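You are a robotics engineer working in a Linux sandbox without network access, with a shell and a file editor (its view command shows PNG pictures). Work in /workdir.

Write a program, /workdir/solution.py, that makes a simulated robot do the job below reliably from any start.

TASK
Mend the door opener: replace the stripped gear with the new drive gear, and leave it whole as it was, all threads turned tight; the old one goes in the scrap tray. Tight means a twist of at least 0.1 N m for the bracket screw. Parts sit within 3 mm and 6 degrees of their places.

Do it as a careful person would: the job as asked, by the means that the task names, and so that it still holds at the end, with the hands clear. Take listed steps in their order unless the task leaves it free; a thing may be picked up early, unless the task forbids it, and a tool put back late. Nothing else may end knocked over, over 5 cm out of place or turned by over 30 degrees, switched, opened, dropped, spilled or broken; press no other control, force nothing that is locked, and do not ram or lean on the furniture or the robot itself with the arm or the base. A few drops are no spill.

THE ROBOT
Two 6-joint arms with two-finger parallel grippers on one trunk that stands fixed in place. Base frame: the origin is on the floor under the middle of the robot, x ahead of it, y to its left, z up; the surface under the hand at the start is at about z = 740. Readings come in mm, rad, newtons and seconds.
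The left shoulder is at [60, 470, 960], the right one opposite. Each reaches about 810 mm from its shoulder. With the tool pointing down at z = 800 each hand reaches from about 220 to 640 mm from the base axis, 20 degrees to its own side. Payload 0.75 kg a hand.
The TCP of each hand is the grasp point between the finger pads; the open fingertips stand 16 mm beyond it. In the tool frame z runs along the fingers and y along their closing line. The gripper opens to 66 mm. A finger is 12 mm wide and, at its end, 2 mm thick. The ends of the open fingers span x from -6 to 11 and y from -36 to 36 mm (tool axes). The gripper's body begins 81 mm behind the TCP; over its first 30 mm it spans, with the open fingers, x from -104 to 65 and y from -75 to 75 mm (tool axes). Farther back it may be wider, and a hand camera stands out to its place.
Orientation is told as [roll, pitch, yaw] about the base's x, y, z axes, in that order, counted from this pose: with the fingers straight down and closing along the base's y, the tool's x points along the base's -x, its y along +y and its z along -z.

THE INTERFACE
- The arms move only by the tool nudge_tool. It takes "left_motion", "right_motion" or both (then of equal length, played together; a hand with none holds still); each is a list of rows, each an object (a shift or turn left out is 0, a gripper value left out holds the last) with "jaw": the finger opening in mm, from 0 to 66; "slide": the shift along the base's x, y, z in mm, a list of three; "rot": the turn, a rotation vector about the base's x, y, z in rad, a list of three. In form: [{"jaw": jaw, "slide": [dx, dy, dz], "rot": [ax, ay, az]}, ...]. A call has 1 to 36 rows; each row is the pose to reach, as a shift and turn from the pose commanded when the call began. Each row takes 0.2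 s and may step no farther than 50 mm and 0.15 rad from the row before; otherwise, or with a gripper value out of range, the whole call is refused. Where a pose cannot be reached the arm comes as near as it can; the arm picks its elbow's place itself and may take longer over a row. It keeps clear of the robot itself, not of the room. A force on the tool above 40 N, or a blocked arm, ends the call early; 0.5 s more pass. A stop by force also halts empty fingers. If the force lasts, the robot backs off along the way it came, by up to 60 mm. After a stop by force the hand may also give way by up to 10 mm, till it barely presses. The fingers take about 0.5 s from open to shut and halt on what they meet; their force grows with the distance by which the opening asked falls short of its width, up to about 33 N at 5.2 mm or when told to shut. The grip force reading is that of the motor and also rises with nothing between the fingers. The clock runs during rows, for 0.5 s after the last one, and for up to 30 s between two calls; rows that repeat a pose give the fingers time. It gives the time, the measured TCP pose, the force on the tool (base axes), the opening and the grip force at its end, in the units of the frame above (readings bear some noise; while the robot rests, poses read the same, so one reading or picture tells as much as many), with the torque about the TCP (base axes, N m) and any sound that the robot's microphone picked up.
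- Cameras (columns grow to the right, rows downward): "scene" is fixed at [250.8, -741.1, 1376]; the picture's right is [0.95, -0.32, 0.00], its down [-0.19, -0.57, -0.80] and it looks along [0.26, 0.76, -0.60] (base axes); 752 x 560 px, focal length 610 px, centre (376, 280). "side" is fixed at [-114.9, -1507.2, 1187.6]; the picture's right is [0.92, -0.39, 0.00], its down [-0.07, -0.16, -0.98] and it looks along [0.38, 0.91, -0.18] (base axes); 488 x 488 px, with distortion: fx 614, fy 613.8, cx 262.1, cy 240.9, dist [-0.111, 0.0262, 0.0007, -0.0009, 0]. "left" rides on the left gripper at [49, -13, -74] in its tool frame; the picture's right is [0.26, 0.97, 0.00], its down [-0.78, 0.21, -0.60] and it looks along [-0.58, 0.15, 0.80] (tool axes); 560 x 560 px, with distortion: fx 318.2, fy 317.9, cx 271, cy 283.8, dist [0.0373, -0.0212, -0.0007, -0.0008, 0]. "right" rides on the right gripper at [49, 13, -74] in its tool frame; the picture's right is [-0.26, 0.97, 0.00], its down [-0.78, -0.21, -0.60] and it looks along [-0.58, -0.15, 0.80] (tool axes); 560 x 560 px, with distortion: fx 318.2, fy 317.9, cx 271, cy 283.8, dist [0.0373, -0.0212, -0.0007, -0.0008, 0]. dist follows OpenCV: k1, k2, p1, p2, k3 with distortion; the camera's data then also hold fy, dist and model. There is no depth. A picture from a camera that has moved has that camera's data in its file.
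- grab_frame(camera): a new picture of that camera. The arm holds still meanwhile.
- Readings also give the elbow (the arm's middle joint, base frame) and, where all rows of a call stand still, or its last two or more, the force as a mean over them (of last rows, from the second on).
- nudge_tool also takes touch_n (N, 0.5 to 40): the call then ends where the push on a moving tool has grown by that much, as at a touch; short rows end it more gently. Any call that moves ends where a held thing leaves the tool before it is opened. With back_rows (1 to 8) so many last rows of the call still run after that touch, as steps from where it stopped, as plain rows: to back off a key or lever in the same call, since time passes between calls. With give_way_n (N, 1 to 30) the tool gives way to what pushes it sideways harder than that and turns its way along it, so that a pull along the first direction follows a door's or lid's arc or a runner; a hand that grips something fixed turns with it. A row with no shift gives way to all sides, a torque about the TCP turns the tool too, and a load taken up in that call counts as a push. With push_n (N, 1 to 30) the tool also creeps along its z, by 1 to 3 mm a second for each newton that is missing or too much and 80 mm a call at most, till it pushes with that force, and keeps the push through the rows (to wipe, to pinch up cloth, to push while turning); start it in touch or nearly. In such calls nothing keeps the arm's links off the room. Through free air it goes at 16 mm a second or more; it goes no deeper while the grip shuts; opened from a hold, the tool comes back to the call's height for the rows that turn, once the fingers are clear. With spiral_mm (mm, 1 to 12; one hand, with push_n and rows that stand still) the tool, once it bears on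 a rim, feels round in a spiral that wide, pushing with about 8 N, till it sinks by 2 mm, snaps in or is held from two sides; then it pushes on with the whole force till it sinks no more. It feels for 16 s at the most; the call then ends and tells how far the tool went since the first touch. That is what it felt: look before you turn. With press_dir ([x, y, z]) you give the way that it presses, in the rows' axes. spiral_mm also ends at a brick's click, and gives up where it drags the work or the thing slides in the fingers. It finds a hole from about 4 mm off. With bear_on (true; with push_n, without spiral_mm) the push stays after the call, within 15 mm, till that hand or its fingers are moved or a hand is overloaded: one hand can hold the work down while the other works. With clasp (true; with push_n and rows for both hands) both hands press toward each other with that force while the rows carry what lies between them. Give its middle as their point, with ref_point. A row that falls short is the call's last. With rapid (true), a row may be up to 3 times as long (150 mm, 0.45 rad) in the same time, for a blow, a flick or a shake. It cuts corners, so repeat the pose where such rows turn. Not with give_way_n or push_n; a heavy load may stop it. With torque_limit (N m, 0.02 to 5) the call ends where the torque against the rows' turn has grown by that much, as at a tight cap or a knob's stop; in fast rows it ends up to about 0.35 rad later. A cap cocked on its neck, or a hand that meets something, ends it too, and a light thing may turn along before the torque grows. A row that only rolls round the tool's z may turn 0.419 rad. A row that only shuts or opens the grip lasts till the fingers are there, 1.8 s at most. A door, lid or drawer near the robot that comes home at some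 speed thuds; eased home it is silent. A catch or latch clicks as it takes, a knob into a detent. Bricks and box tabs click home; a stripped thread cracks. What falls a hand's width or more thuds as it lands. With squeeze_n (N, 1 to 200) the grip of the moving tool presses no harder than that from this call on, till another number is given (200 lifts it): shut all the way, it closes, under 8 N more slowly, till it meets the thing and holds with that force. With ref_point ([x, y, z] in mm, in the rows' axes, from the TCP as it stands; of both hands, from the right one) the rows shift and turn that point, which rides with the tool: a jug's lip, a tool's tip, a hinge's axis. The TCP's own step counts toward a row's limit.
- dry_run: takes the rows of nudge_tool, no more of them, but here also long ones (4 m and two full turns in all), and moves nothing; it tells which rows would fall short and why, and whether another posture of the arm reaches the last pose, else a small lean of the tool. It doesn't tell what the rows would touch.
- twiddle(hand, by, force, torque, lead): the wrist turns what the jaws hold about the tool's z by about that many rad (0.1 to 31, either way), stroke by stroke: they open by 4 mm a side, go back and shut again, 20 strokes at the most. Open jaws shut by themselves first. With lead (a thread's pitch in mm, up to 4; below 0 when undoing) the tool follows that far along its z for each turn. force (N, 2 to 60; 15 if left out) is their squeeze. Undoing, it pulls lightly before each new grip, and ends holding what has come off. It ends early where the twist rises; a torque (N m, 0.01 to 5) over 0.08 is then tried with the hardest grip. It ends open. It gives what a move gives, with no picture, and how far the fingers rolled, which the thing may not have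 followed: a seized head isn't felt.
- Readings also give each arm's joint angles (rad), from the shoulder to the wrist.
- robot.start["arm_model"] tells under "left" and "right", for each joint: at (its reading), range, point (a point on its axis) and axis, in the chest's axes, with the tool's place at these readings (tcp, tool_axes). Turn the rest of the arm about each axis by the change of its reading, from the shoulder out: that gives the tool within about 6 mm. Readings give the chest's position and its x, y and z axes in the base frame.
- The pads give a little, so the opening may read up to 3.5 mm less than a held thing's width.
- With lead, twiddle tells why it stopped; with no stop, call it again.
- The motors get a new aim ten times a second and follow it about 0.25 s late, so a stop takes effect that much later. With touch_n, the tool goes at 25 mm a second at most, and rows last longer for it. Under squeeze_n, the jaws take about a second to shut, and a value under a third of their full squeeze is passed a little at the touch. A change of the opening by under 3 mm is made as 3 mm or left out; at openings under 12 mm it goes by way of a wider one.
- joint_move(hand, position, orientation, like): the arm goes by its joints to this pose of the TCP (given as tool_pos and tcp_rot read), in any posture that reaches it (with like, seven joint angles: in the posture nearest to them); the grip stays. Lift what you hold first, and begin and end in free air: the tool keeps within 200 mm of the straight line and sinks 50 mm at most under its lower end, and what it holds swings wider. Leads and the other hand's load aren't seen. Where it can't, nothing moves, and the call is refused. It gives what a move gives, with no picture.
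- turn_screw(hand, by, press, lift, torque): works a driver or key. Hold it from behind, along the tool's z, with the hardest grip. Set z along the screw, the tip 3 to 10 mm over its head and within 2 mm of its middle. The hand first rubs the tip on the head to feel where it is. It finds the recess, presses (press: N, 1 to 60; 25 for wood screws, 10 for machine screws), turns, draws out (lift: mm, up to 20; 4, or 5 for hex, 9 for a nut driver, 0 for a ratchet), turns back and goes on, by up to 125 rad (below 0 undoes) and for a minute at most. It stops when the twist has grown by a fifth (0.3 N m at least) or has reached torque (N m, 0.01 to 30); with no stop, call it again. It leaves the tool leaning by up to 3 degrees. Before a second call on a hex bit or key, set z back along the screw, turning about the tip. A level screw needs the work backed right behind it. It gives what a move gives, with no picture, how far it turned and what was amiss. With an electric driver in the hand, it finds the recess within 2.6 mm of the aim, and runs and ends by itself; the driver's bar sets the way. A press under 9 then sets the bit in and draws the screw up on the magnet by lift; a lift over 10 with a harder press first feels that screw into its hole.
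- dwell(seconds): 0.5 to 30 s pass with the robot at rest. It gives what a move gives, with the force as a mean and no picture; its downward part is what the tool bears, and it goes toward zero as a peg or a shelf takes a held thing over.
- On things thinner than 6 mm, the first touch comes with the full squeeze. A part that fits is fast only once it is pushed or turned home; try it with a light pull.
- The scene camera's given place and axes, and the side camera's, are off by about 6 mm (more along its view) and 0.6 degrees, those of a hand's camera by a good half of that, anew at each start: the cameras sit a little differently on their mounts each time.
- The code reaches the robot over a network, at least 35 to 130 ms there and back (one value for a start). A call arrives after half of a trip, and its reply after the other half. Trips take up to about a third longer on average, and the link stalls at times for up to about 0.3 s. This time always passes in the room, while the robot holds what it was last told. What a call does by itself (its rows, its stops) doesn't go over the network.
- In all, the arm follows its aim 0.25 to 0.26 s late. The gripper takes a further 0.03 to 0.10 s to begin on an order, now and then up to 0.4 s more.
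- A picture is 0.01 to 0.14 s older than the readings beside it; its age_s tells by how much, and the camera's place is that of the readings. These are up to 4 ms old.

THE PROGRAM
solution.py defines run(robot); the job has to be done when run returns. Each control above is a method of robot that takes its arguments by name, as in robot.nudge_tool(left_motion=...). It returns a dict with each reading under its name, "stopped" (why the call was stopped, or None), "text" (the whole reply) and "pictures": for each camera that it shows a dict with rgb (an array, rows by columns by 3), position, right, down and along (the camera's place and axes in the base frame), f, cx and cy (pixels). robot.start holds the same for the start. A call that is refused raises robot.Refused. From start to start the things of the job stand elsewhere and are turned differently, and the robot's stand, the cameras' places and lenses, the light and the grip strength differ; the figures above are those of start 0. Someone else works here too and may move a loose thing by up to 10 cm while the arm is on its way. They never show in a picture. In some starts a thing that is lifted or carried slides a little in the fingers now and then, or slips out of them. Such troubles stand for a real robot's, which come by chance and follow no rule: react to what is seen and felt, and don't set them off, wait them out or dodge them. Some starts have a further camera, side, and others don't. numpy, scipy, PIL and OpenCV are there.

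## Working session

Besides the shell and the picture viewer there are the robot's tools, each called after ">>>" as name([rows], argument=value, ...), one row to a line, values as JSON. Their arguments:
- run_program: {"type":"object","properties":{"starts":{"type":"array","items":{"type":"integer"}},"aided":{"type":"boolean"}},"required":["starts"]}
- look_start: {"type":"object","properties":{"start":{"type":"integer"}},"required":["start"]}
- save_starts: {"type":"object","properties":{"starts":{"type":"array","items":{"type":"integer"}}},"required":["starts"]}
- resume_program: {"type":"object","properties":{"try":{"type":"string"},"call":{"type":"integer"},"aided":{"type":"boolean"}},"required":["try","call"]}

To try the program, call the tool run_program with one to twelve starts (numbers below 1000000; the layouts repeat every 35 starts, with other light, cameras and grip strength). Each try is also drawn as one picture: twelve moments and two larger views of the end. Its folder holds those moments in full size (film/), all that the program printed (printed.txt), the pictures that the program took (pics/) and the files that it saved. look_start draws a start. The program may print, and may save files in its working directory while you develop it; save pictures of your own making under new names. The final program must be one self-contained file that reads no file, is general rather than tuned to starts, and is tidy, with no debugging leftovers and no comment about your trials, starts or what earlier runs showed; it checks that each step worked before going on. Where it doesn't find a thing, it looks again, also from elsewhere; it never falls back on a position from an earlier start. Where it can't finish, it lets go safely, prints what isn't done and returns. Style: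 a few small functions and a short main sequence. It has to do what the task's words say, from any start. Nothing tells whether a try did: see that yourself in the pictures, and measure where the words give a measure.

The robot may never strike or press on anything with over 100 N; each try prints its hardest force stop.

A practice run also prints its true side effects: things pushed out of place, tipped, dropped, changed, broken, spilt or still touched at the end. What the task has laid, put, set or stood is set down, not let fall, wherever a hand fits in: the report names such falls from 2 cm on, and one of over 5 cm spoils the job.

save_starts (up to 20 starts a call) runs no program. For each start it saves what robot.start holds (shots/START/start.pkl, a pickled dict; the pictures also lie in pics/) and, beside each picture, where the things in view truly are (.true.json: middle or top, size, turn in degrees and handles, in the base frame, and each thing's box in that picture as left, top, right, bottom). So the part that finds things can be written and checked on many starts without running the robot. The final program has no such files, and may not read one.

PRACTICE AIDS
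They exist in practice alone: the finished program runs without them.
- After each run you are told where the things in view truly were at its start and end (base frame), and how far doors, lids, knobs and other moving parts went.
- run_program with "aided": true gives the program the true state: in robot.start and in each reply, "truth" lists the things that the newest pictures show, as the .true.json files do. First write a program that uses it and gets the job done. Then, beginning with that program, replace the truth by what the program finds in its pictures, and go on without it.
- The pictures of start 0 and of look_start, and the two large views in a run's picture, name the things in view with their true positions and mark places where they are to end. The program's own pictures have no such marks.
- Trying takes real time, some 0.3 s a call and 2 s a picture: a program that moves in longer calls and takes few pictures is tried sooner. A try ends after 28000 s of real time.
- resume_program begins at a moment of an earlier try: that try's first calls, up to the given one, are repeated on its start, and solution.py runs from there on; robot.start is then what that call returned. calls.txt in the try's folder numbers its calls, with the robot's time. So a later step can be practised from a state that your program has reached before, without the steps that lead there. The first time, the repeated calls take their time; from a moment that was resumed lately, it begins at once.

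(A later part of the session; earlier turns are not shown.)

```bash
cd /workdir/dev; cat p/a_vision.py
```

```text
"""Replace the stripped drive gear of the door opener.

Lengths are in mm, angles in rad, poses are 4 x 4 matrices in the base frame.
"""
import copy
import itertools

import cv2
import numpy as np
from numpy.linalg import inv, norm
from scipy.ndimage import maximum_filter1d
from scipy.spatial.transform import Rotation

TABLE = 740
UP = np.array([0., 0, 1])
DOWN = np.diag([-1., 1., -1.])


class Failed(Exception):
    """A step did not work."""


class Missed(Failed):
    """An attempt went wrong in a way that another one may mend."""


class Stuck(Missed):
    """A part does not come off the shaft."""


# ---------------------------------------------------------------- poses

def turn(v):
    return Rotation.from_rotvec(v).as_matrix()


def turn_of(R):
    return Rotation.from_matrix(R).as_rotvec()


def pose(p=(0, 0, 0), R=np.eye(3)):
    T = np.eye(4)
    T[:3, :3], T[:3, 3] = R, p
    return T


def apply(T, P):
    return np.asarray(P, float) @ T[:3, :3].T + T[:3, 3]


def gap_to(A, B):
    """The shift and turn that take pose A to pose B."""
    return np.r_[B[:3, 3] - A[:3, 3], turn_of(B[:3, :3] @ A[:3, :3].T)]


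def moved(T, d):
    return pose(T[:3, 3] + d[:3], turn(d[3:]) @ T[:3, :3])


def about(p, v):
    """The turn v about the point p."""
    return pose(p, turn(v)) @ pose(-p)


def raised(T, dz):
    return pose(UP * dz) @ T


def heading(v):
    return np.arctan2(v[1], v[0])


def lean(T):
    return np.arccos(min(abs(T[2, 2]), 1))


def level(p, yaw=0.):
    return pose(p, turn(UP * yaw))


def flat(T):
    return level(T[:3, 3], heading(T[:, 0]))


def spun(T, yaw):
    """The pose T turned about its own axis to face that way."""
    return T @ level((0, 0, 0), heading(T[:3, :2].T @ [np.cos(yaw), np.sin(yaw), 0]))


def pointing(yaw, tilt=0.):
    """Axes of a hand that points down, tilted toward the heading yaw."""
    return turn(UP * yaw) @ turn([0, -tilt, 0]) @ DOWN


def first(option):
    return option[0]


def spread(*sigma):
    return np.diag(np.square(np.array(sigma, float)))


# ---------------------------------------------------------------- pictures

MAP = np.stack(np.meshgrid(np.arange(150, 800, 2.), np.arange(-700, 700, 2.)), -1)


class View:
    """A picture (red, green, blue, and how far it is from dark grey) with the pose of its camera."""

    def __init__(self, picture, T=None):
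        rgb = np.asarray(picture['rgb'], np.float32)
        self.rgb = np.dstack([rgb, 1.5 * rgb.max(2) - rgb.min(2)])
        self.img = cv2.GaussianBlur(self.rgb, (0, 0), .8)
        self.f = np.array([picture['f'], picture.get('fy', picture['f'])])
        self.c = np.array([picture['cx'], picture['cy']]) - .5
        self.dist = np.array(picture.get('dist', np.zeros(5)), float)
        axes = turn(turn_of(np.array([picture['right'], picture['down'], picture['along']]).T))
        self.T = pose(picture['position'], axes) if T is None else T
        self.hidden = np.zeros(self.rgb.shape[:2], np.uint8)

    def coarser(self, p, grain):
        """This view with pixels of at least grain mm at the point p."""
        size = min(round(len(self.rgb) * norm(p - self.T[:3, 3]) / self.f[0] / grain), len(self.rgb))
        view, k = copy.copy(self), size / len(self.rgb)
        view.rgb, view.hidden = (cv2.resize(a, None, fx=k, fy=k, interpolation=cv2.INTER_AREA)
                                 for a in (self.rgb, self.hidden))
        view.img, view.f, view.c = cv2.GaussianBlur(view.rgb, (0, 0), 1.), self.f * k, (self.c + .5) * k - .5
        return view

    def project(self, P):
        q = (P - self.T[:3, 3]) @ self.T[:3, :3]
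        x, y = np.moveaxis(q[..., :2] / np.maximum(q[..., 2:], 1.), -1, 0)
        k1, k2, p1, p2, _ = self.dist
        r = np.minimum(x * x + y * y, 2.)
        g = 1 + k1 * r + k2 * r * r
        return self.c + self.f * np.stack([x * g + 2 * p1 * x * y + p2 * (r + 2 * x * x),
                                           y * g + 2 * p2 * x * y + p1 * (r + 2 * y * y)], -1)

    def ray(self, u):
        K = np.array([[self.f[0], 0, self.c[0]], [0, self.f[1], self.c[1]], [0, 0, 1]])
        d = self.T[:3, :3] @ np.r_[cv2.undistortPoints(np.array([[u]], float), K, self.dist).ravel(), 1]
        return d / norm(d)

    def colour(self, u):
        m = np.asarray(u, np.float32)
        return cv2.remap(self.img, m[..., 0], m[..., 1], cv2.INTER_LINEAR, borderMode=cv2.BORDER_REPLICATE)

    def shows(self, u):
        h, w = self.hidden.shape
        x, y = np.clip(u[..., 0], 0, w - 1).astype(int), np.clip(u[..., 1], 0, h - 1).astype(int)
        return (x > 2) & (x < w - 3) & (y > 2) & (y < h - 3) & (self.hidden[y, x] == 0)

    def without(self, P):
        """This view with all that lies behind the points P left out."""
        view, hull = copy.copy(self), cv2.convexHull(np.clip(self.project(P), -3000, 3000).astype(np.int32))
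        view.hidden = cv2.polylines(cv2.fillConvexPoly(self.hidden.copy(), hull, 1), [hull], True, 1, 9)
        return view

    def plan(self, z):
        """Red, green and blue on the map's cells at the height z; zero where nothing is seen."""
        u = self.project(np.dstack([MAP, np.full(MAP.shape[:2], z)]))
        return np.moveaxis(self.colour(u)[..., :3] * self.shows(u)[..., None], -1, 0)

    def patches(self, colour, z, size, bridge=6):
        """Level poses of the patches of a colour that measure about size at the height z."""
        mask = cv2.morphologyEx(colour(*self.plan(z)).astype(np.uint8), cv2.MORPH_OPEN, np.ones((3, 3)))
        mask = cv2.morphologyEx(mask, cv2.MORPH_CLOSE, np.ones((bridge // 2, bridge // 2)))
        for contour in cv2.findContours(mask, cv2.RETR_EXTERNAL, cv2.CHAIN_APPROX_SIMPLE)[0]:
            middle, sides, angle = cv2.minAreaRect(MAP[contour[:, 0, 1], contour[:, 0, 0]].astype(np.float32))
            ratio = np.sort(sides) / np.sort(size)
            if ratio.min() > .55 and ratio.max() < 1.9:
                yield level([*middle, z], np.radians(angle + 90 * (sides[0] > sides[1])))


def red(r, g, b):
    return r > 2.1 * g + 5


def blue(r, g, b):
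    return b > 1.25 * r + 8


def cream(r, g, b):
    return (g > .7 * r) & (b * r < .9 * g * g) & (r > 80)


def yellow(r, g, b):
    return cream(r, g, b) & (b * r < .66 * g * g)


def brown(r, g, b):
    return (r > 1.15 * g) & (r < 1.9 * g) & (g > 1.1 * b) & (r > 35)


def white(r, g, b):
    return (b > .55 * r) & (b > 1.7 * np.median(b[brown(r, g, b)]))


def grey(r, g, b):
    return (r < 1.25 * b) & (b < 1.25 * r) & ~white(r, g, b)


# ---------------------------------------------------------------- outlines
# One row for each sample of an edge: point, tangent, outward direction, the colour that the inside
# has more of, and the height of the wall below the edge.

BLUE, RED, WOOD, PALE = np.array([[-1, 0, 1, 0], [1, -1, 0, 0], [.8, .4, -.7, 0], [.7, .5, -.4, 0]])
WHITE, LIGHT, DARK = np.array([[0, .3, .7, 0], [.33, .33, .33, 0], [0, 0, 0, -1]])


def line(a, b, out, cue, wall=0., step=5.):
    a, b = np.array(a, float), np.array(b, float)
    n = max(2, int(norm(b - a) / step))
    return np.hstack([a + np.outer((np.arange(n) + .5) / n, b - a),
                      np.tile(np.r_[(b - a) / norm(b - a), out, cue, wall], (n, 1))])


def ring(r, z, cue, wall=0., n=24, at=(0, 0)):
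    a = np.arange(n) * 2 * np.pi / n
    out = np.stack([np.cos(a), np.sin(a), 0 * a], 1)
    return np.hstack([out * r + [*at, z], np.cross(UP, out), out, np.tile(np.r_[cue, wall], (n, 1))])


def turned(*profile):
    """Points on a round body, from pairs of radius and height."""
    return np.vstack([ring(r, z, LIGHT, n=12)[:, :3] for r, z in profile])


def oblong(x, y, z, cue, wall=0., corner=0., step=5.):
    sides = [((s * x, corner - y, z), (s * x, y - corner, z), (s, 0, 0)) for s in (-1, 1)]
    ends = [((corner - x, s * y, z), (x - corner, s * y, z), (0, s, 0)) for s in (-1, 1)]
    return np.vstack([line(*edge, cue, wall, step) for edge in sides + ends])


def toothed(root, tip, count, z, cue, wall):
    a = (np.arange(count)[:, None] + [-.375, -.15, .15, .375]).ravel() * 2 * np.pi / count
    P = np.c_[np.c_[np.cos(a), np.sin(a)] * np.tile([root, tip, tip, root], count)[:, None], np.full(len(a), z)]
    return np.vstack([line(p, q, np.cross(q - p, UP) / norm(q - p), cue, wall) for p, q in zip(P, np.roll(P, -1, 0))])


def placed(E, T):
    return np.hstack([apply(T, E[:, :3]), E[:, 3:6] @ T[:3, :3].T, E[:, 6:9] @ T[:3, :3].T, E[:, 9:]])


def lay(view, E, T):
    """The points of the outline E that bound it in this view, their pixels and outward normals."""
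    P = E[:, :3].copy()
    P[:, 2] -= E[:, 13] * (np.sum((apply(inv(T), view.T[:3, 3]) - P) * E[:, 6:9], 1) > 0)
    u, along, out = (view.project(apply(T, P + d)) for d in (0, E[:, 3:6] * .1, E[:, 6:9] * .1))
    n = (along - u)[:, ::-1] * [1, -1]
    return P, u, n * (np.sign(np.sum(n * (out - u), 1)) / (norm(n, axis=1) + 1e-9))[:, None]


def match(view, E, u, n, reach, least):
    """How far along its normal each sample meets a fitting edge, and how clear that is."""
    d = np.arange(-reach - 2, reach + 2.01, .5)
    probe = u[:, None] + d[:, None] * n[:, None]
    side = (n[:, ::-1] * [1, -1])[:, None]
    c = sum(np.einsum('ndk,nk->nd', view.colour(probe + k * side), E[:, 9:13]) for k in (-1.5, 0, 1.5)) / 3
    s = (c[:, :-6] - c[:, 6:]) * view.shows(probe[:, 3:-3])
    a, b, c, d = s[:, :-2], s[:, 1:-1], s[:, 2:], d[4:-4]
    peak = (b >= a) & (b >= c) & (a > 0) & (c > 0) & (b > least)
    best = np.arange(len(s)), np.argmax(peak * b * np.exp(-.35 * (d / reach) ** 2), 1)
    a, b, c = a[best], b[best], c[best]
    return d[best[1]] + .25 * (a - c) / np.minimum(a - 2 * b + c, -1e-6), peak[best] * np.minimum(b / (3 * least), 1)


def fit(view, E, expected, pivot, doubt, guess=None, reaches=(10, 7, 5, 3, 2, 2), least=7):
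    """Fit an outline's pose to a view. Gives the pose, the share that matches, and the doubt left."""
    T = expected if guess is None else guess
    local, prior = apply(inv(expected), pivot), inv(doubt)
    for reach in reaches:
        P, u, n = lay(view, E, T)
        seen = view.shows(u)
        if seen.sum() < max(6, .15 * len(E)):
            return expected, 0., doubt
        P, u, n = P[seen], u[seen], n[seen]
        off, w = match(view, E[seen], u, n, reach, least)
        goal = u + off[:, None] * n
        for scale in (reach / 2, reach / 3, reach / 4):
            X, c = apply(T, P), apply(T, local)
            u = view.project(X)
            r = np.sum((goal - u) * n, 1)
            g = np.stack([np.sum((view.project(X + e * .1) - u) * n, 1) * 10 for e in np.eye(3)], 1)
            J, W = np.hstack([g, np.cross(X - c, g)]), .5 * w / (1 + (r / max(scale, .6)) ** 2) ** 2
            H = J.T @ (J * W[:, None]) + prior
            d = np.linalg.solve(H, J.T @ (W * r) - prior @ np.r_[c - pivot, gap_to(expected, T)[3:]])
            T = pose(d[:3]) @ about(c, d[3:]) @ T
    return T, np.average((w > 0) & (abs(r) < 1.2), weights=1 / (((n @ n.T) ** 8).sum(1) + 10)), inv(H)


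def sweep(view, E, T, span, step=3, count=3):
    """The likeliest poses among those that T gives when it is swung about the camera."""
    _, u, n = lay(view, E, T)
    seen = view.shows(u)
    if seen.sum() < 6:
        return [T]
    g = np.arange(-span, span + 1, step)
    shifts = np.stack(np.meshgrid(g, g), -1).reshape(-1, 1, 2)
    at = u + shifts
    s = np.einsum('snk,nk->sn', view.colour(at - 4 * n) - view.colour(at + 4 * n), E[:, 9:13])
    score = (np.clip(s, -15, 40) * view.shows(at) / (((n @ n.T) ** 8 * seen).sum(1) + 10)).sum(1)
    middle, eye, poses = u[seen].mean(0), view.T[:3, 3], []
    for _ in range(count):
        best = shifts[np.argmax(score), 0]
        score[norm(shifts[:, 0] - best, axis=1) < 9] = -np.inf
        poses.append(about(eye, np.cross(view.ray(middle), view.ray(middle + best))) @ T)
    return poses


def best_fit(fits):
    return max(fits, key=lambda f: f[1], default=(None, 0.))
```

```bash
cd /workdir/dev; cat p/d_bench.py
```

```text
# ---------------------------------------------------------------- the bench

PLATFORM = 180, 838


class Bench:
    """The robot, the things before it, and the bare table as far as it has been seen."""

    def __init__(self, robot):
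        self.robot, self.now, self.things = robot, robot.start, make_things()
        self.__dict__.update(self.things)
        self.left, self.right = self.arms = Arm(self, 'left'), Arm(self, 'right')
        self.working, self.heard, self.table = self.right, '', np.zeros(MAP.shape[:2], bool)

    def call(self, name, **arguments):
        reply = getattr(self.robot, name)(**arguments)
        if 'left_tool_pos' in reply:
            self.now, self.heard = reply, f"{self.heard} {reply.get('heard', '')}".strip()
        return reply

    def picture(self, camera):
        self.call('dwell', seconds=.5)
        return self.call('grab_frame', camera=camera)['pictures'][camera]

    def distance(self, P, *ignored):
        """How far the points P are from the nearest thing, or from the robot's own platform."""
        least = norm(np.maximum(P[:, ::2] - PLATFORM, 0), axis=1)
        for thing in self.things.values():
            if thing.T is not None and thing not in ignored:
                p = ((P - thing.T[:3, 3]) @ thing.T[:3, :3])[:, None]
                low, high = np.hsplit(np.array(thing.boxes), 2)
                d = np.maximum(low - p, p - high)
                least = np.minimum(least, (norm(np.maximum(d, 0), axis=2) + np.minimum(d.max(2), 0)).min(1))
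        return least

    def nearest(self, T):
        return min(self.arms, key=lambda arm: norm(T[:3, 3] - arm.shoulder))

    def holder(self):
        return next((arm for arm in self.arms if arm.load), None)

    def on_shaft(self, T):
        return norm((T - self.opener.T)[:2, 3]) < 8 and T[2, 3] > TABLE + 25

    def under(self, T):
        """The loose thing that a part at T lies on, if any."""
        bases = [base for base in (self.tray, self.sprocket) if base.T is not None and not self.on_shaft(base.T)]
        return next((base for base in bases if norm((T - base.T)[:2, 3]) < 1), None)

    def seat(self, part):
        return raised(self.opener.T, part.seat)

    def landmarks(self):
        """The opener's outline: with the bracket while that is on, and its fittings while the screwdriver is out."""
        if any(arm.load is self.driver for arm in self.arms):
            return np.vstack([self.opener.edges, FITTINGS])
        if self.bracket.T is not None and self.on_shaft(self.bracket.T):
            return self.opener.edges
        return np.vstack([PLATE, POSTS])

    def scene(self):
        view = View(self.picture('scene'))  #D
        self.note(None, view)  #D
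        return view  #D
        return View(self.picture('scene'))

    def lookouts(self, thing):
        """Pictures from ever more places, those nearest to the thing's last place first.

        Each new search for a thing turns to the scene camera later, so that one picture cannot mislead it for good.
        """
        thing.searches += 1
        places = [(arm, pose((x, y * arm.side, 1050), pointing(0, tilt)))
                  for y in (260, 130, 400) for arm in self.arms[::-1] for x, tilt in ((270, 0), (350, .4))]
        if thing.T is not None:
            places.sort(key=lambda place: abs(place[1][1, 3] - thing.T[1, 3]))
        for count, (arm, T) in enumerate(places, 1):
            if count >= min(thing.searches, 4):
                yield self.scene()
            arm.travel(T)
            yield arm.view()

    def past_opener(self, view):
        """The view less all that the opener hides."""
        for box in self.opener.boxes if self.opener.T is not None else ():
            view = view.without(apply(self.opener.T, list(itertools.product(*zip(box[:3], box[3:])))))
        return view

    def search(self, thing, view, heights):
        """The best fit of a thing that stands at one of these heights over the table."""
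        self.map_table(view)
        tries = [(self.past_opener(view), TABLE), *((view, TABLE + z) for z in heights)]
        T, good, z = best_fit((*thing.search(seen, z), z) for seen, z in tries)
        say('find', thing.name, None if T is None else T[:3, 3], good)  #D
        return None if T is None else raised(flat(T), z - T[2, 3]), good

    def find(self, thing, views=(), heights=(0,)):
        """Find a thing in these views or else in new ones, with a closer look at whatever is much like it."""
        for group in itertools.chain([views], zip(self.lookouts(thing))):
            T, good = best_fit(self.search(thing, view, heights) for view in group)
            if .25 < good < thing.sure:
                arm, x, y = self.nearest(T), *T[:2, 3]
                arm.travel(arm.within_reach(pose((max(x - 40, 260), y, 1030), pointing(0))))
                T, good = self.search(thing, arm.view(), heights)
            if good >= thing.sure:
                thing.T = T
                return
        raise Failed(f'the {thing.name} was not found')

    def map_table(self, view):
        self.table |= cv2.morphologyEx(brown(*view.plan(TABLE)).astype(np.uint8), cv2.MORPH_CLOSE, np.ones((7, 7))) > 0


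def orient(bench, arm):
    """Fit an arm's model to the opener from high above it. Gives that view."""
    arm.doubt = arm.doubt + spread(*[.005] * 6, 2, 2, 2)
    for shift in ((-50, 0, 290), (-90, 40, 290), (-30, -40, 290), (-70, 0, 290)):
        arm.travel(arm.within_reach(pose(apply(bench.opener.T, shift) + [0, 30 * arm.side, 0], pointing(0))))
        view = arm.view()
        if view.located:
            return view
    raise Failed(f'the {arm.name} hand does not see the opener')


def survey(bench):
    """Find all things, and fit each arm's model to the opener."""
    views = [View(bench.now['pictures']['scene'])]
    for arm in bench.arms:
        arm.sync()
        arm.go(pose([*arm.true()[:2, 3], arm.home[2, 3]], pointing(0)), 35)
        for x, y, least in ((0, 0, .9), (80, 0, .85), (40, 70, .8), (40, -70, .7)):
            arm.go(pose((x, y, 0)) @ arm.home, 35)
            if arm.calibrate(least):
                break
        else:
            raise Failed(f'the {arm.name} camera does not see its fingers')
    views.append(bench.scene())
    bench.find(bench.opener, views)
    for part in (bench.cap, bench.sprocket, bench.bracket, bench.old):
        part.T = bench.seat(part)
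    for arm in bench.arms:
        views.insert(0, orient(bench, arm))
    for view in views:
        bench.map_table(view)
    for thing in (bench.block, bench.tray, bench.new):
        bench.find(thing, views)
    bench.driver.T = bench.block.T @ HOLSTER
```

```bash
cd /workdir/dev; cat p/e_move.py p/f_carry.py p/y_main.py p/z_run.py
```

```text
# ---------------------------------------------------------------- choosing a grip and a place

NEVER = 1e4  # the cost of what cannot be done


def stance(arm, part, grip, T, any_yaw):
    """The cost of holding a part at T with this grip, and the part's pose at the best yaw."""
    bench, best = arm.bench, (NEVER, T)
    ahead = heading(T[:3, 3] - arm.shoulder) - heading(-grip[:, 0])
    lift = TABLE + 130 - T[2, 3] if bench.on_shaft(T) else 40
    for option in [spun(T, ahead + yaw) for yaw in sorted(np.arange(-5, 6) * .35, key=abs)] if any_yaw else [T]:
        hand = option @ grip
        cost = (max(50 * lean(hand), 150 * lean(hand) - 56) + 4 * arm.twist(hand) ** 2
                + .3 * max(norm(arm.stretch(hand)) - 565, 0) + 200 * max(.22 - arm.crook(hand), 0))
        if cost < best[0] and abs(arm.twist(hand)) < 2.3 and norm(arm.stretch(raised(hand, lift))) < arm.REACH:
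            room = min(arm.room(hand, False), arm.room(raised(hand, lift), False))
            if not bench.on_shaft(T) and not part.round:
                room = min(room, bench.distance(apply(option, part.bulk - UP * 15), part, bench.sprocket).min() - 8)
            best = min(best, (cost + 2 * max(15 - room, 0) + 6 * max(3 - room, 0), option), key=first)
    return best


def holds(bench, part, goal=None):
    """Ways to hold a part where it is, or at a goal: the cost, the arm, the grip and the part's pose."""
    if goal is None and part.T is None:
        return [(0, bench.holder(), part.grip, None)]
    pairs = [(bench.holder(), part.grip)] if part.T is None else itertools.product(bench.arms, part.grips())
    T, any_yaw = (part.T, part.round) if goal is None else (goal, part.round or not bench.on_shaft(goal))
    return [(cost, arm, grip, P) for arm, grip in pairs for cost, P in [stance(arm, part, grip, T, any_yaw)]]


def free_spot(bench, part, *trips):
    """The cost and pose of the best bare place for the part.

    Each further trip to that place names a part, its height there, and the holds at the trip's other end.
    """
    inside = 2 * cv2.distanceTransform(bench.table.astype(np.uint8), cv2.DIST_L2, 3)[::6, ::6].ravel()
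    P = np.c_[MAP[::6, ::6].reshape(-1, 2), np.full(len(inside), TABLE)]
    P = P[(inside > 42) & (bench.distance(P, part) > part.patch[0] / 2 + 20)]
    trips = [(thing, z, sorted(ways, key=first)) for thing, z, ways in [(part, 0, holds(bench, part)), *trips]]
    best = NEVER, None
    for p in sorted(P, key=lambda p: norm(p - bench.opener.T[:3, 3])):
        away = p - bench.opener.T[:3, 3]
        cost = norm(away) / 12 + max(away[0], 0) / 6 + sum(ways[0][0] for _, _, ways in trips)
        for thing, z, ways in trips:
            extra = NEVER
            for there, arm, grip, _ in ways:
                if there < ways[0][0] + min(extra, best[0] - cost, 30):
                    extra = min(extra, there - ways[0][0] + stance(arm, thing, grip, level(p + UP * z), True)[0])
            cost += extra
        best = min(best, (cost, level(p)), key=first)
    say('free spot', part.name, best[0], None if best[1] is None else best[1][:3, 3])  #D
    return best


def choose(bench, part, goal):
    """The arm, the grip and the part's two poses for one trip to the goal, or to a stop on the way."""
    def cheapest(goal):
        ends = zip(holds(bench, part), holds(bench, part, goal))
        return min(((a[0] + b[0], *a[1:], b[3]) for a, b in ends), key=first)

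    cost, *way = cheapest(goal)
    if part.T is None and (cost > 90 or part.askew or part.misses % 3 == 0):
        cost, *way = cheapest(resting_place(bench, part))
    elif part.round and part.T is not None and cost > 50:
        relay, stop = free_spot(bench, part, (part, 0, holds(bench, part, goal)))
        if relay < min(cost - 10, NEVER) and norm((stop - part.T)[:3, 3]) > 30:
            cost, *way = cheapest(stop)
    say('choose', part.name, way[0].name, 'cost', cost, 'tilt', np.degrees(lean(way[1])), *[f'{T[:3, 3].round()} {way[0].twist(T @ way[1]):.2f} {way[0].clearance(T @ way[1], False):.0f}' for T in way[2:] if T is not None])  #D
    if cost >= NEVER:
        raise Failed(f'the {part.name} is out of reach')
    return way


def bare_place(bench, part, *riders):
    """A place on the table for a part and the riders that are to be laid on it."""
    _, place = free_spot(bench, part, *((rider, part.height, holds(bench, rider)) for rider in riders))
    if place is None:
        raise Failed(f'there is no room for the {part.name}')
    return place


def resting_place(bench, part, *riders):
    """Where a part waits. The bracket rides on the parked sprocket, so that its screws hang free."""
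    if part is bench.bracket:
        return raised(bench.sprocket.T, bench.sprocket.height)
    return bare_place(bench, part, *riders)
# ---------------------------------------------------------------- moving a part

SHAFT_TOP, LEDGES = 114.5, (0, 18, 50, 82)
SHIFTS = [(0, 0, 0), (0, 0, 0), (1.5, 0, 0), (-1.5, 0, 0), (0, 1.5, 0), (0, -1.5, 0)]


def spot_aslant(view, part, near, least):
    T, good = part.aslant(view, near)
    say('aslant', part.name, T[:3, 3], np.degrees(lean(T)), good)  #D
    if good > least:
        part.T = T
    return good > least


def spot(arm, part):
    """Look for the part close to where it should be, and note its place. Tells whether it was seen."""
    view, bench = arm.view(), arm.bench
    if bench.on_shaft(part.T):
        T, good = part.fit(view, part.T, (2, 2, 3), (.01, .01), (5, 3, 2, 2))
        say('spot on shaft', part.name, gap_to(part.T, T)[:3], np.degrees(gap_to(part.T, T)[3:]), good); tell(bench, part.name)  #D
        return view.located and good > .45 and norm(gap_to(part.T, T)[:3]) < 4
    T, good = part.search(view, part.T[2, 3], part.T, 130)
    say('spot', part.name, gap_to(part.T, T)[:3], np.degrees(gap_to(part.T, T)[3:]), good); tell(bench, part.name)  #D
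    if good > .48:
        part.T = flat(T) if lean(T) < .12 else T
    return part.fell and spot_aslant(view, part, flat(T), max(good + .12, .6)) or good > .48


def confirm(arm, thing):
    """Make sure that a thing is still about where it was. If not, find it and start over."""
    was = thing.T
    if not spot(arm, thing):
        if not arm.bench.on_shaft(was):
            arm.bench.find(thing)
        raise Missed(f'the {thing.name} is not where it was')
    if norm((thing.T - was)[:3, 3]) > 20 or abs(lean(thing.T) - lean(was)) > .15:
        raise Missed(f'the {thing.name} has moved')


def let_go(arm, place):
    part = arm.load
    arm.jaw(min(part.width + 20, 64))
    arm.load, part.T, part.fell, part.askew = None, place, False, False
    arm.go(arm.over(arm.true(), 40), 12, free=False)


def take(arm, part, grip, start):
    """Pinch the part and lift it clear."""
    arm.jaw(min(part.width + 24, 64), 1)
    arm.travel(arm.over(start @ grip, 40))
    confirm(arm, part)
    start = spun(part.T, heading(start[:, 0])) if part.round else part.T
    arm.settle(arm.over(start @ grip), 2)
    arm.go(raised(start @ grip, 2), 8)
    arm.settle(start @ grip, 1.3)
    arm.jaw(0, 3, squeeze_n=200)
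    say('pinched', part.name, gap_to(start @ grip, arm.true())[:3], arm.get('finger_gap'), arm.get('ft_force'))  #D
    arm.load, part.grip, part.held, part.places, part.T = part, grip, inv(arm.true()) @ start, [start], None
    part.held[1, 3] = 0
    if abs(arm.get('finger_gap') - part.width) > 3.2:
        let_go(arm, start)
        raise Missed(f'the {part.name} was not gripped well')
    if not arm.ease(raised(arm.over(start @ grip), 4), 1):
        arm.ease(start @ grip, -1)
        let_go(arm, start)
        raise Stuck(f'the {part.name} does not come up')


def in_hand(arm, part):
    """Note how the part sits in the fingers, in which it may have slid down or swung. Gives the view."""
    view, tool, best = arm.view(of_load=True), arm.true(), (None, 0.)
    axes = turn(UP * heading(np.cross(tool[:3, 1], UP)))
    for swing, slide in itertools.product((0, .15, -.15, .4, -.4), (0, 6, 12)):
        guess = tool @ pose(UP * slide) @ about(PINCH, [0, swing, 0]) @ part.held
        best = best_fit([best, part.fit(view, guess, (3, .7, 3), (.01, .07), axes=axes, height=max(part.pinch, 4))])
        if best[1] > .75:
            break
    T, good = best if best[1] else (tool @ part.held, 0.)  #D
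    say('in hand', part.name, gap_to(part.held, inv(tool) @ T)[:3], np.degrees(gap_to(part.held, inv(tool) @ T)[3:]), good, 'at', T[:3, 3], arm.get('finger_gap')); tell(arm.bench, part.name)  #D
    arm.check_grip()
    if best[1] > .45:
        part.held = inv(tool) @ best[0]
    part.askew = best[1] < .45 or lean(part.grip @ part.held) > .22
    return view


def peek(arm, goal, base):
    """Look past the load at the thing that it is to go on. Gives the goal as seen from there."""
    def fault(T):
        view = arm.masked(T, part)
        return norm(T - above) / 400 - view.shows(lay(view, base.edges, was)[1]).mean() - min(arm.room(T), 15) / 30

    part, was = arm.load, base.T
    above = raised(arm.over(goal @ part.grip), base.standoff)
    poses = [above @ pose((x, y, 0)) for x in (0, 30, 70, 110) for y in (-110, -80, -55, 55, 80, 110)]
    arm.travel(sorted(poses, key=fault)[part.misses % 4])
    say('peek', (inv(above) @ arm.true())[:3, 3], fault(arm.true()))  #D
    if base is arm.bench.opener:
        arm.view()
    else:
        confirm(arm, base)
    return pose((base.T - was)[:3, 3] * [1, 1, 0]) @ goal


def bring(arm, part, goal):
    """Hold the part over the goal. Gives the pose that the hand has when the part is there."""
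    bench, hand = arm.bench, goal @ part.grip
    arm.travel(arm.over(hand))
    part.places.insert(0, goal)
    if not in_hand(arm, part).sharp and bench.on_shaft(goal):
        peek(arm, goal, bench.opener)
        arm.travel(arm.over(hand))
        in_hand(arm, part)
    hand = pose((goal - hand @ part.held)[:3, 3]) @ hand if part.round or part.askew else goal @ inv(part.held)
    arm.settle(arm.over(hand), 2)
    return hand


def slide_on(arm, part, hand):
    """Slide the part down the shaft and press it home. Tells whether it is there."""
    bench, snaps = arm.bench, part is arm.bench.cap
    bench.heard = ''
    if part.askew:
        return False
    arm.land(part.held[:3, 3], apply(bench.opener.T, UP * SHAFT_TOP) + SHIFTS[part.misses % 6], 5, 4)
    if arm.seek(hand) > 12:
        return False
    if snaps:
        in_hand(arm, part)
    if not part.askew:
        arm.press(hand, 25 if snaps else 7)
    return 'snap' in bench.heard or not snaps


def set_down(arm, part, hand):
    arm.ease(hand, -1, rocks=0)
    arm.press(raised(hand, -8), 7)
    return True


def put(arm, part, goal):
    """Bring the held part over the goal, lower it until it rests, and let go."""
    hand = bring(arm, part, goal)
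    down = (slide_on if arm.bench.on_shaft(goal) else set_down)(arm, part, hand)
    say('pressed', gap_to(hand, arm.true())[:3], arm.get('ft_force')); tell(arm.bench, part.name)  #D
    if not down or arm.true()[2, 3] > hand[2, 3] + 9:
        arm.go(arm.over(hand), 8, free=False)
        in_hand(arm, part)
        raise Missed(f'the {part.name} does not go down')
    let_go(arm, goal)
    confirm(arm, part)


def move(bench, part, goal):
    """Move a part to the goal, which may lie on a loose thing, in one trip or more."""
    for _ in range(3):
        arm, grip, start, end = choose(bench, part, goal)
        if start is not None:
            take(arm, part, grip, start)
        put(arm, part, peek(arm, end, bench.under(end)) if bench.under(end) else end)
        if norm((end - goal)[:3, 3]) < 1:
            return
    raise Failed(f'the {part.name} could not be moved')


def track(arm, part):
    """Find a part that has fallen: in its place, caught aslant on the shaft, or wherever it has come to lie."""
    bench, part.fell = arm.bench, True
    top = raised(bench.opener.T, SHAFT_TOP - 8)
    for place in part.places:
        shaft = bench.on_shaft(place)
        part.T = bench.seat(part) if shaft else place
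        arm.travel(arm.over(level((top if shaft else place)[:3, 3], heading(place[:, 0])) @ part.grip, 40))
        if spot(arm, part) or shaft and spot_aslant(arm.view(), part, top, .6):
            return
    bench.find(part, heights=LEDGES)


def recover(bench):
    """After a miss: see where a lost load has gone, and fit the working arm to the opener afresh."""
    arm = bench.working
    part = arm.load
    if part:
        part.misses += 1
    if part and not arm.holds():
        arm.load = None
        arm.jaw(20)
        arm.go(raised(arm.true(), 25), free=False)
        arm.jaw(64)
        if part is bench.driver:
            part.T = bench.block.T @ HOLSTER
        else:
            track(arm, part)
    if bench.opener.T is not None and not (arm.load and part.misses % 2):
        orient(bench, arm)
# ---------------------------------------------------------------- the job

def park(bench, part, *riders):
    move(bench, part, resting_place(bench, part, *riders))


def scrap(bench, part):
    move(bench, part, level([*bench.tray.T[:2, 3], TABLE + 4]))


def take_off_bracket(bench):
    """Park the bracket. If its screws still hold it, undo them further."""
    try:
        park(bench, bench.bracket)
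    except Stuck:
        for name in SCREWS:
            spin(bench, name, -1)
        raise


def refit(bench, part):
    move(bench, part, bench.seat(part))


def refit_bracket(bench):
    """Seat the bracket, and again if a screw has tipped over instead of finding its post."""
    refit(bench, bench.bracket)
    for name in SCREWS:
        if head_height(*visit(bench, name)) is None:
            raise Missed(f'the {name} screw is not in its hole')


def go_home(bench):
    for arm in bench.arms:
        arm.travel_alone(arm.home)


def lay_down(bench):
    """Lower the load, if there is one, to a bare place and let go. The screwdriver is laid nearly flat."""
    arm = bench.holder()
    if arm:
        part = arm.load
        _, place = stance(arm, part, part.grip, bare_place(bench, part), True)
        if part is bench.driver:
            place = spun(place, heading(place[:3, 3] - arm.shoulder)) @ pose((-100, 0, 0), turn([0, 1.3, 0]))
        hand = place @ inv(part.held)
        arm.travel(arm.over(hand))
        set_down(arm, part, hand)
        let_go(arm, place)


def attempt(bench, action, *arguments):
    """Do one step, and start it over after a miss."""
    for tries_left in range(6, -1, -1):
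        try:
            if tries_left < 6:
                recover(bench)
            return action(bench, *arguments)
        except (Missed, bench.robot.Refused) as trouble:
            say('MISSED', trouble)  #D
            if not tries_left:
                raise Failed(trouble) from trouble
            print(f'Trying again: {trouble}.')


def give_up(bench):
    """Put away what is held, and take the hands clear."""
    has_driver = any(arm.load is bench.driver for arm in bench.arms)
    for action in [return_driver] * has_driver + [lay_down, go_home]:
        try:
            attempt(bench, action)
        except Failed as trouble:
            print(f'While clearing up: {trouble}.')


def plan(bench):
    return [('find the things', survey),
            ('take off the cap', park, bench.cap),
            ('take off the sprocket', park, bench.sprocket, bench.bracket),
            ('undo the left screw', spin, 'left', -1),
            ('undo the right screw', spin, 'right', -1),
            ('take off the bracket', take_off_bracket),
            ('put the stripped gear in the tray', scrap, bench.old),
            ('fit the new gear', refit, bench.new),
            ('put the bracket back', refit_bracket),
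            ('run in the right screw', spin, 'right', 1),
            ('run in the left screw', spin, 'left', 1),
            ('tighten the right screw', tighten, 'right'),
            ('tighten the left screw', tighten, 'left'),
            ('put the screwdriver back', return_driver),
            ('put the sprocket back', refit, bench.sprocket),
            ('put the cap back', refit, bench.cap),
            ('clear the hands', go_home)]
def run(robot):
    bench = Bench(robot)
    steps = plan(bench)
    for done, (_, action, *arguments) in enumerate(steps):
        try:
            attempt(bench, action, *arguments)
        except Failed as trouble:
            print(f'Stopped: {trouble}. Not done:', ', '.join(text for text, *_ in steps[done:]))
            return give_up(bench)
    print('The new gear is in, and the opener is whole again.')
```

```bash
cd /workdir/dev; cat p/b_things.py; cat nt.py; cat p/harness.py
```

```text
# ---------------------------------------------------------------- the things
# Each frame has its origin in the middle of the thing's underside; the opener's lies under its shaft.

PLATE = np.vstack([
    line((-60.3, -90, 18), (-60.3, 200, 18), (-1, 0, 0), BLUE, 2),
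    line((-60, -90.1, 18), (105, -90.1, 18), (0, -1, 0), BLUE, 2, 4),
    line((-60, 200.9, 18), (105, 200.9, 18), (0, 1, 0), BLUE, 2, 4),
    line((105.1, -90, 48.7), (105.1, 120, 48.7), (1, 0, 0), BLUE),
    line((-75.5, -105, 13), (-75.5, 216, 13), (-1, 0, 0), WOOD, 0, 6),
    line((-75, -105.4, 13), (119, -105.4, 13), (0, -1, 0), WOOD, 0, 6),
    line((-75, 216.3, 13), (119, 216.3, 13), (0, 1, 0), WOOD, 0, 6)])
BRACKET = oblong(20, 72, 3.5, BLUE, 3.5, step=2)
BRACKET = BRACKET[abs(BRACKET[:, 1]) > 43]
POSTS = np.vstack([ring(3, 71, -LIGHT, n=12, at=(0, y)) for y in (-58, 58)])
SCREWS = {'left': (0, 58, 77.5), 'right': (0, -58, 77.5)}
HEAD = ring(5.4, 0, -BLUE, n=16)
FITTINGS = np.vstack([ring(13, 85, -BLUE), *(placed(HEAD, pose(p)) for p in SCREWS.values())])
HOLE = ring(4.5, 0, -LIGHT, n=16)
PINCH = np.array([2., 0, 10])
HOLSTER = pose((0, -60, 5))


class Thing:
    """What a thing looks like, how it is held, and where it is."""
    grain, bridge, turns, phases, sure, shown, play = .1, 6, 2, (0,), .6, .5, .14
    detail, standoff, ends_alike = None, 15, False
    T, held, misses, searches, fell, askew = None, None, 0, 0, False, False

    def __init__(self, name, size, edges, colour, mark, **more):
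        self.name, self.edges, self.colour, self.mark = name, edges, colour, np.array(mark)
        x, y, z = np.array(size) / [2, 2, 1]
        self.patch, self.height, self.boxes, self.round = size[:2], z, [(-x, -y, 0, x, y, z)], x == y
        corners = list(itertools.product((-x, x), (-y, y), (0, z)))
        self.hull = turned((x, 0), (x, z / 2), (x / 2, z)) if self.round else corners
        self.bulk = np.array([(a * x, b * y, 0) for a in (-1, 0, 1) for b in (-1, -.5, 0, .5, 1)
                              if not self.round or a * a + b * b < 1.3])
        self.__dict__.update(more)

    def fit(self, view, T, shift, tilt, reaches=(10, 7, 5, 3, 2, 2), axes=np.eye(3), height=0):
        """The pose near T that fits best, and how well. Shift and tilt are the doubts along and about the axes."""
        edges, grain = self.detail if self.detail and max(shift) < 5 else (self.edges, self.grain)
        view, axes = view.coarser(T[:3, 3], grain), np.kron(np.eye(2), axes)
        doubt = axes @ spread(*shift, *tilt, .1) @ axes.T
        found, good, _ = best_fit(fit(view, edges, T @ level((0, 0, 0), phase), apply(T, UP * height), doubt,
                                      reaches=reaches) for phase in self.phases)
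        if self.round:
            found = found @ level((0, 0, 0), -heading((inv(T) @ found)[:, 0]))
        return found, good * min(1, view.shows(lay(view, edges, found)[1]).mean() / self.shown)

    def guesses(self, view, z):
        """Poses at the height z that the patches of the thing's colour suggest."""
        for patch in view.patches(self.colour, z + self.mark[2], self.patch, self.bridge):
            for yaw in np.linspace(0, 2 * np.pi, 1 if self.round else self.turns, endpoint=False):
                T = patch @ level((0, 0, 0), yaw) @ pose(-self.mark)
                yield T if self.round else level(sweep(view, self.edges, T, 21, count=1)[0][:3, 3], heading(T[:, 0]))

    def search(self, view, z=TABLE, near=None, radius=np.inf):
        """The best fit of the thing, upright at the height z."""
        guesses = [T for T in self.guesses(view, z) if near is None or norm((T - near)[:2, 3]) < radius]
        if near is not None:
            guesses = [T for T in guesses if self.round or T[:2, 0] @ near[:2, 0] > 0]
            guesses += [pose((x, y, 0)) @ near for x, y in ((0, 0), (18, 18), (18, -18), (-18, 18), (-18, -18))]
        fits = [self.fit(view, T, (20, 20, 6), (.02, .02)) for T in guesses]
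        if fits and self.ends_alike:
            fits.append(self.fit(view, best_fit(fits)[0] @ level((0, 0, 0), np.pi), (20, 20, 6), (.02, .02)))
        return best_fit(fits)

    def aslant(self, view, near):
        """The best fit of the thing, tilted any way, about the level pose near."""
        tilts = [np.zeros(3), *.4 * ring(1, 0, LIGHT, n=8)[:, :3]]
        T, _ = best_fit(self.fit(view, near @ pose(R=turn(tilt)), (8, 8, 12), (.15, .15)) for tilt in tilts)
        return self.fit(view, T, (4, 4, 8), (.15, .15))

    def grips(self):
        """Poses of the hand in the frame of the thing: tilted more and more about the closing line."""
        ways = [(0, 1)] if self.round else [(side * np.pi / 2, sign) for side in (-1, 1) for sign in (-1, 1)]
        return [pose(UP * max(self.pinch, 4 if self.fell else -9), pointing(yaw, sign * tilt)) @ pose(-PINCH)
                for yaw, sign in ways for tilt in np.arange(0, .75 if self.round else .36, .07)]


def make_things():
    bore = ring(6.3, 30, -LIGHT, n=12)
    gear = dict(mark=(0, 0, 12), grain=1.5, seat=34, pinch=22, width=28.4,
                detail=(np.vstack([bore, ring(28.2, 13.5, -LIGHT, n=32)]), .6))
    holes = [ring(3.2, 70, -LIGHT, n=8, at=(0, y)) for y in (5, 55)]
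    return dict(
        opener=Thing('opener', (40, 144, 0), np.vstack([PLATE, placed(BRACKET, pose(UP * 72))]), blue, (0, 0, 77),
                     bridge=70, sure=.5,
                     boxes=[(-76, -106, 0, 119, 217, 20), (98, -90, 0, 108, 200, 50), (0, 85, 0, 90, 200, 92),
                            (-55, 95, 0, -5, 195, 55), (-22, -72, 0, 22, 72, 82), (-25, -25, 0, 25, 25, 119)]),
        cap=Thing('shaft cap', (25, 25, 17), ring(11.45, 17, RED, 17), red, (0, 0, 12),
                  grain=.5, seat=102, pinch=11, width=22.4),
        sprocket=Thing('sprocket', (48, 48, 17), toothed(20, 25.7, 12, 4, DARK, 4), grey, (0, 0, 3),
                       grain=.6, phases=(0, .13, .26, .39), seat=85, pinch=11.5, width=22.4),
        bracket=Thing('bracket', (40, 144, 14), BRACKET, blue, (0, 0, 5),
                      grain=.4, bridge=30, play=.02, seat=72, pinch=-1, width=39.8,
                      detail=(np.vstack([BRACKET, ring(12.9, 12.3, -BLUE, n=48)]), .4)),
        old=Thing('stripped gear', (71, 71, 30), ring(34, 13, WOOD, 13, 48), cream, **gear),
        new=Thing('new gear', (71, 71, 30), np.vstack([bore, ring(34, 13, WHITE, 13, 48)]), white, **gear),
        tray=Thing('scrap tray', (110, 130, 28), oblong(55, 65, 28, RED, 28, 14), red, (0, 0, 20), grain=1.5, turns=1,
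                   shown=.4, standoff=130),
        block=Thing('screwdriver block', (70, 162, 70), np.vstack([oblong(35, 81, 70, PALE, 0, 3), *holes]), yellow,
                    (0, -60, 197), patch=(34, 34), turns=24, grain=1, sure=.7, shown=.9, ends_alike=True),
        driver=Thing('screwdriver', (44, 44, 207), None, yellow, (0, 0, 195), width=24, play=.1, patch=(207, 44),
                     bulk=np.outer(np.arange(0, 200, 20), UP), hull=turned((10, 97), (16, 110), (16, 135))))
import pickle,glob,sys
exec(''.join(open(f).read()+'\n' for f in sorted(glob.glob('/workdir/dev/p/[a-y]_*.py'))))
from util import sheet,truth,start
np.set_printoptions(precision=2,suppress=True,linewidth=220)
def say(*a): pass
def rundirs(r): return sorted(glob.glob(f'/workdir/runs/{r:03d}_*'))
def rundir(r,s=None): return [d for d in rundirs(r) if s is None or d.endswith(f'start{s}')][0]
def load(d,only=None):
    out=[]
    for n in pickle.load(open(d+'/notes.pkl','rb')):
        if only is not None and n['n'] not in only: continue
        p=n['pic']; v=View.__new__(View); im=cv2.imdecode(p['rgb'],1).astype(np.float32); v.rgb=np.dstack([im,1.5*im.max(2)-im.min(2)]); v.img=cv2.GaussianBlur(v.rgb,(0,0),.8)
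        v.f,v.c,v.dist,v.T=p['f'],p['c'],p['dist'],p['T']; v.hidden=np.unpackbits(p['hidden'])[:v.rgb[...,0].size].reshape(v.rgb.shape[:2])
        v.n,v.cam,v.tool,v.gap,v.truth,v.things=n['n'],n['cam'],n['tool'],n['gap'],n['truth'],n['things']; out.append(v)
    return out
def bgr(v): return v.rgb.astype(np.uint8)[...,2::-1].copy()
def draw(v,E,T,im=None,col=(0,255,0),k=1):
    im=bgr(v) if im is None else im
    for u in lay(v,E,T)[1]: cv2.circle(im,tuple(((u+.5)*k).astype(int).clip(-9999,9999)),1,col,-1)
    return im
def label(im,t): cv2.putText(im,str(t),(4,18),0,.6,(255,0,255),2); return im
def top(v,c,z,half,px=400,step=10):
    g=np.linspace(-half,half,px); X,Y=np.meshgrid(g,-g); P=np.stack([X+c[0],Y+c[1],0*X+z],-1); u=v.project(P).astype(np.float32)
    im=cv2.remap(v.rgb,u[...,0],u[...,1],cv2.INTER_CUBIC).clip(0,255).astype(np.uint8)[...,2::-1].copy()
    for a in np.arange(-(half//step)*step,half,step):
        for b in np.arange(-(half//step)*step,half,step):
            cv2.circle(im,(int((a+half)/2/half*(px-1)+.5),int((b+half)/2/half*(px-1)+.5)),2 if a==0 or b==0 else 1,(0,255,0),-1)
    return im
import zlib
def benches(d):
    """per call: a bench with its state"""
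    for n,s in sorted(pickle.load(open(d+'/states.pkl','rb')).items()):
        _,_,(things,arms,loads,table,now)=pickle.loads(zlib.decompress(s))
        b=Bench.__new__(Bench); b.things=make_things(); b.__dict__.update(b.things); b.now=now; b.arms=[]
        for k,dd in things.items(): b.things[k].__dict__.update(dd)
        for dd,l in zip(arms,loads):
            a=Arm.__new__(Arm); a.__dict__.update(dd,bench=b,load=b.things[l[0]] if l else None); b.arms.append(a)
        b.left,b.right=b.arms; b.table=np.unpackbits(table)[:MAP[...,0].size].reshape(MAP.shape[:2]).astype(bool)
        yield n,b


# ---- development harness
import zlib, base64, pickle, traceback, time
np.set_printoptions(precision=2, suppress=True, linewidth=220)
DEV = {}


def say(*a):
    a = ['%4d %5.0f' % (DEV['n'], DEV['bench'].now['clock']), *[('%.2f' % x if isinstance(x, float) else x) for x in a]]
    print(*a, file=open('say.txt', 'a'))
    if str(a[1]).startswith(('## end', '## FAIL')):
        print(*a)


def tell(bench, *names):
    """truth as the newest reply has it"""
    for t in DEV.get('truth', []):
        if any(n in t['name'] for n in names):
            say('   *', t['name'], t.get('centre'), t.get('yaw'), t.get('tilt'))


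def run(robot):
    import copy
    states, log, notes = {}, [], []
    DEV['n'] = 0

    def keep(step):
        b = DEV['bench']
        robot_, b.robot = b.robot, None
        now, b.now = b.now, {k: v for k, v in b.now.items() if k not in ('pictures', 'truth', 'text', 'arm_model')}
        if step >= 0 or DEV['n'] not in states:
            states[DEV['n']] = zlib.compress(pickle.dumps((step, DEV['n'], dump(b))))
        b.robot, b.now = robot_, now

    def dump(b):
        things = {k: {a: getattr(t, a) for a in ('T', 'held', 'grip', 'places', 'misses', 'fell', 'askew', 'collar') if hasattr(t, a)} for k, t in b.things.items()}
        arms = [{k: v for k, v in a.__dict__.items() if k not in ('bench', 'load', 'picture')} for a in b.arms]
        loads = [[k for k, t in b.things.items() if t is a.load] for a in b.arms]
        return things, arms, loads, np.packbits(b.table), b.now

    plain = Bench.call

    def call(self, name, **kw):
        keep(-1)
        DEV['n'] += 1
        reply = plain(self, name, **kw)
        if 'truth' in reply:
            DEV['truth'] = reply['truth']
        log.append((DEV['n'], name, kw, {k: v for k, v in reply.items() if k != 'pictures'}))
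        return reply

    def note(self, arm, view):
        pic = dict(rgb=cv2.imencode('.png', view.rgb[..., :3].astype(np.uint8))[1], f=view.f, c=view.c, dist=view.dist, T=view.T,
                   hidden=np.packbits(view.hidden))
        notes.append(dict(n=DEV['n'], cam=arm.name if arm else 'scene', pic=pic, tool=arm.true() if arm else None,
                          gap=arm.get('finger_gap') if arm else None, truth=DEV.get('truth'),
                          things={k: (t.T, t.held) for k, t in self.things.items()}))
    Bench.call, Bench.note = call, note
    plain_send = Arm.send
    rng = np.random.default_rng([int(abs(robot.start['left_tool_pos'][0]) * 10), int(abs(robot.start['right_tool_pos'][1]) * 10), DROP[3] if DROP else 0])
    DEV['rows'] = rng.integers(DROP[1], DROP[2]) if DROP else 1e9

    def send(self, steps, jaw=None, **options):
        if self.load and DROP and DEV.get('step') == DROP[0] and DEV['rows'] >= 0 and self.true()[2, 3] > DROP[4]:
            k = DEV['rows']
            DEV['rows'] -= len(steps)
            if DEV['rows'] < 0:
                steps = (list(steps) + [steps[-1]] * 3)[:k + 3]
                rows = [dict(slide=d[:3].tolist(), rot=d[3:].tolist(), **({'jaw': self.load.width + 4} if i >= k else {})) for i, d in enumerate(steps)]
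                self.bench.call('nudge_tool', **{self.name + '_motion': rows})
                self.bench.call('nudge_tool', **{self.name + '_motion': [dict(jaw=0)] * 3})
                self.sync()
                self.bench.picture('scene')
                say('DROPPED', self.load.name, 'at', self.true()[:3, 3] - self.bench.opener.T[:3, 3], [(t['name'], (t['centre'] - self.bench.opener.T[:3, 3]).round(), t.get('tilt')) for t in DEV.get('truth', []) if self.load.name.split()[-1] in t['name'] and t.get('centre')])
                self.bench.scene()
                return False
        return plain_send(self, steps, jaw, **options)
    Arm.send = send
    first = 0
    if STATE:
        first, DEV['n'], (things, arms, loads, table, now) = pickle.loads(zlib.decompress(base64.b64decode(STATE)))
        init, Arm.__init__ = Arm.__init__, lambda self, bench, name: None
        bench = Bench(robot)
        for k, d in things.items():
            bench.things[k].__dict__.update(d)
        for a, d, load in zip(bench.arms, arms, loads):
            a.__dict__.update(d, bench=bench, load=bench.things[load[0]] if load else None)
        bench.table = np.unpackbits(table)[:bench.table.size].reshape(bench.table.shape).astype(bool)
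        if 'left_tool_pos' not in bench.now:
            bench.now = now
    else:
        bench = Bench(robot)
    DEV['bench'] = bench
    k = first
    try:
        steps = plan(bench)
        for k, (text, action, *args) in enumerate(steps):
            if 0 <= first <= k < LAST and (not ONLY or k in ONLY):
                DEV['step'] = k
                keep(k)
                say('##', k, text)
                t0 = time.process_time()
                attempt(bench, action, *args)
        k = min(LAST, len(steps))
        if first >= 0: keep(k)
        say('## end', k, 'cpu', time.process_time())
        if 'extra' in globals():
            extra(bench)
    except Exception:
        print(traceback.format_exc().splitlines()[-1]); say(traceback.format_exc())
        say('## FAILED in', k)
    finally:
        pickle.dump(log, open('log.pkl', 'wb'))
        pickle.dump(notes, open('notes.pkl', 'wb'))
        pickle.dump(states, open('states.pkl', 'wb'))
```

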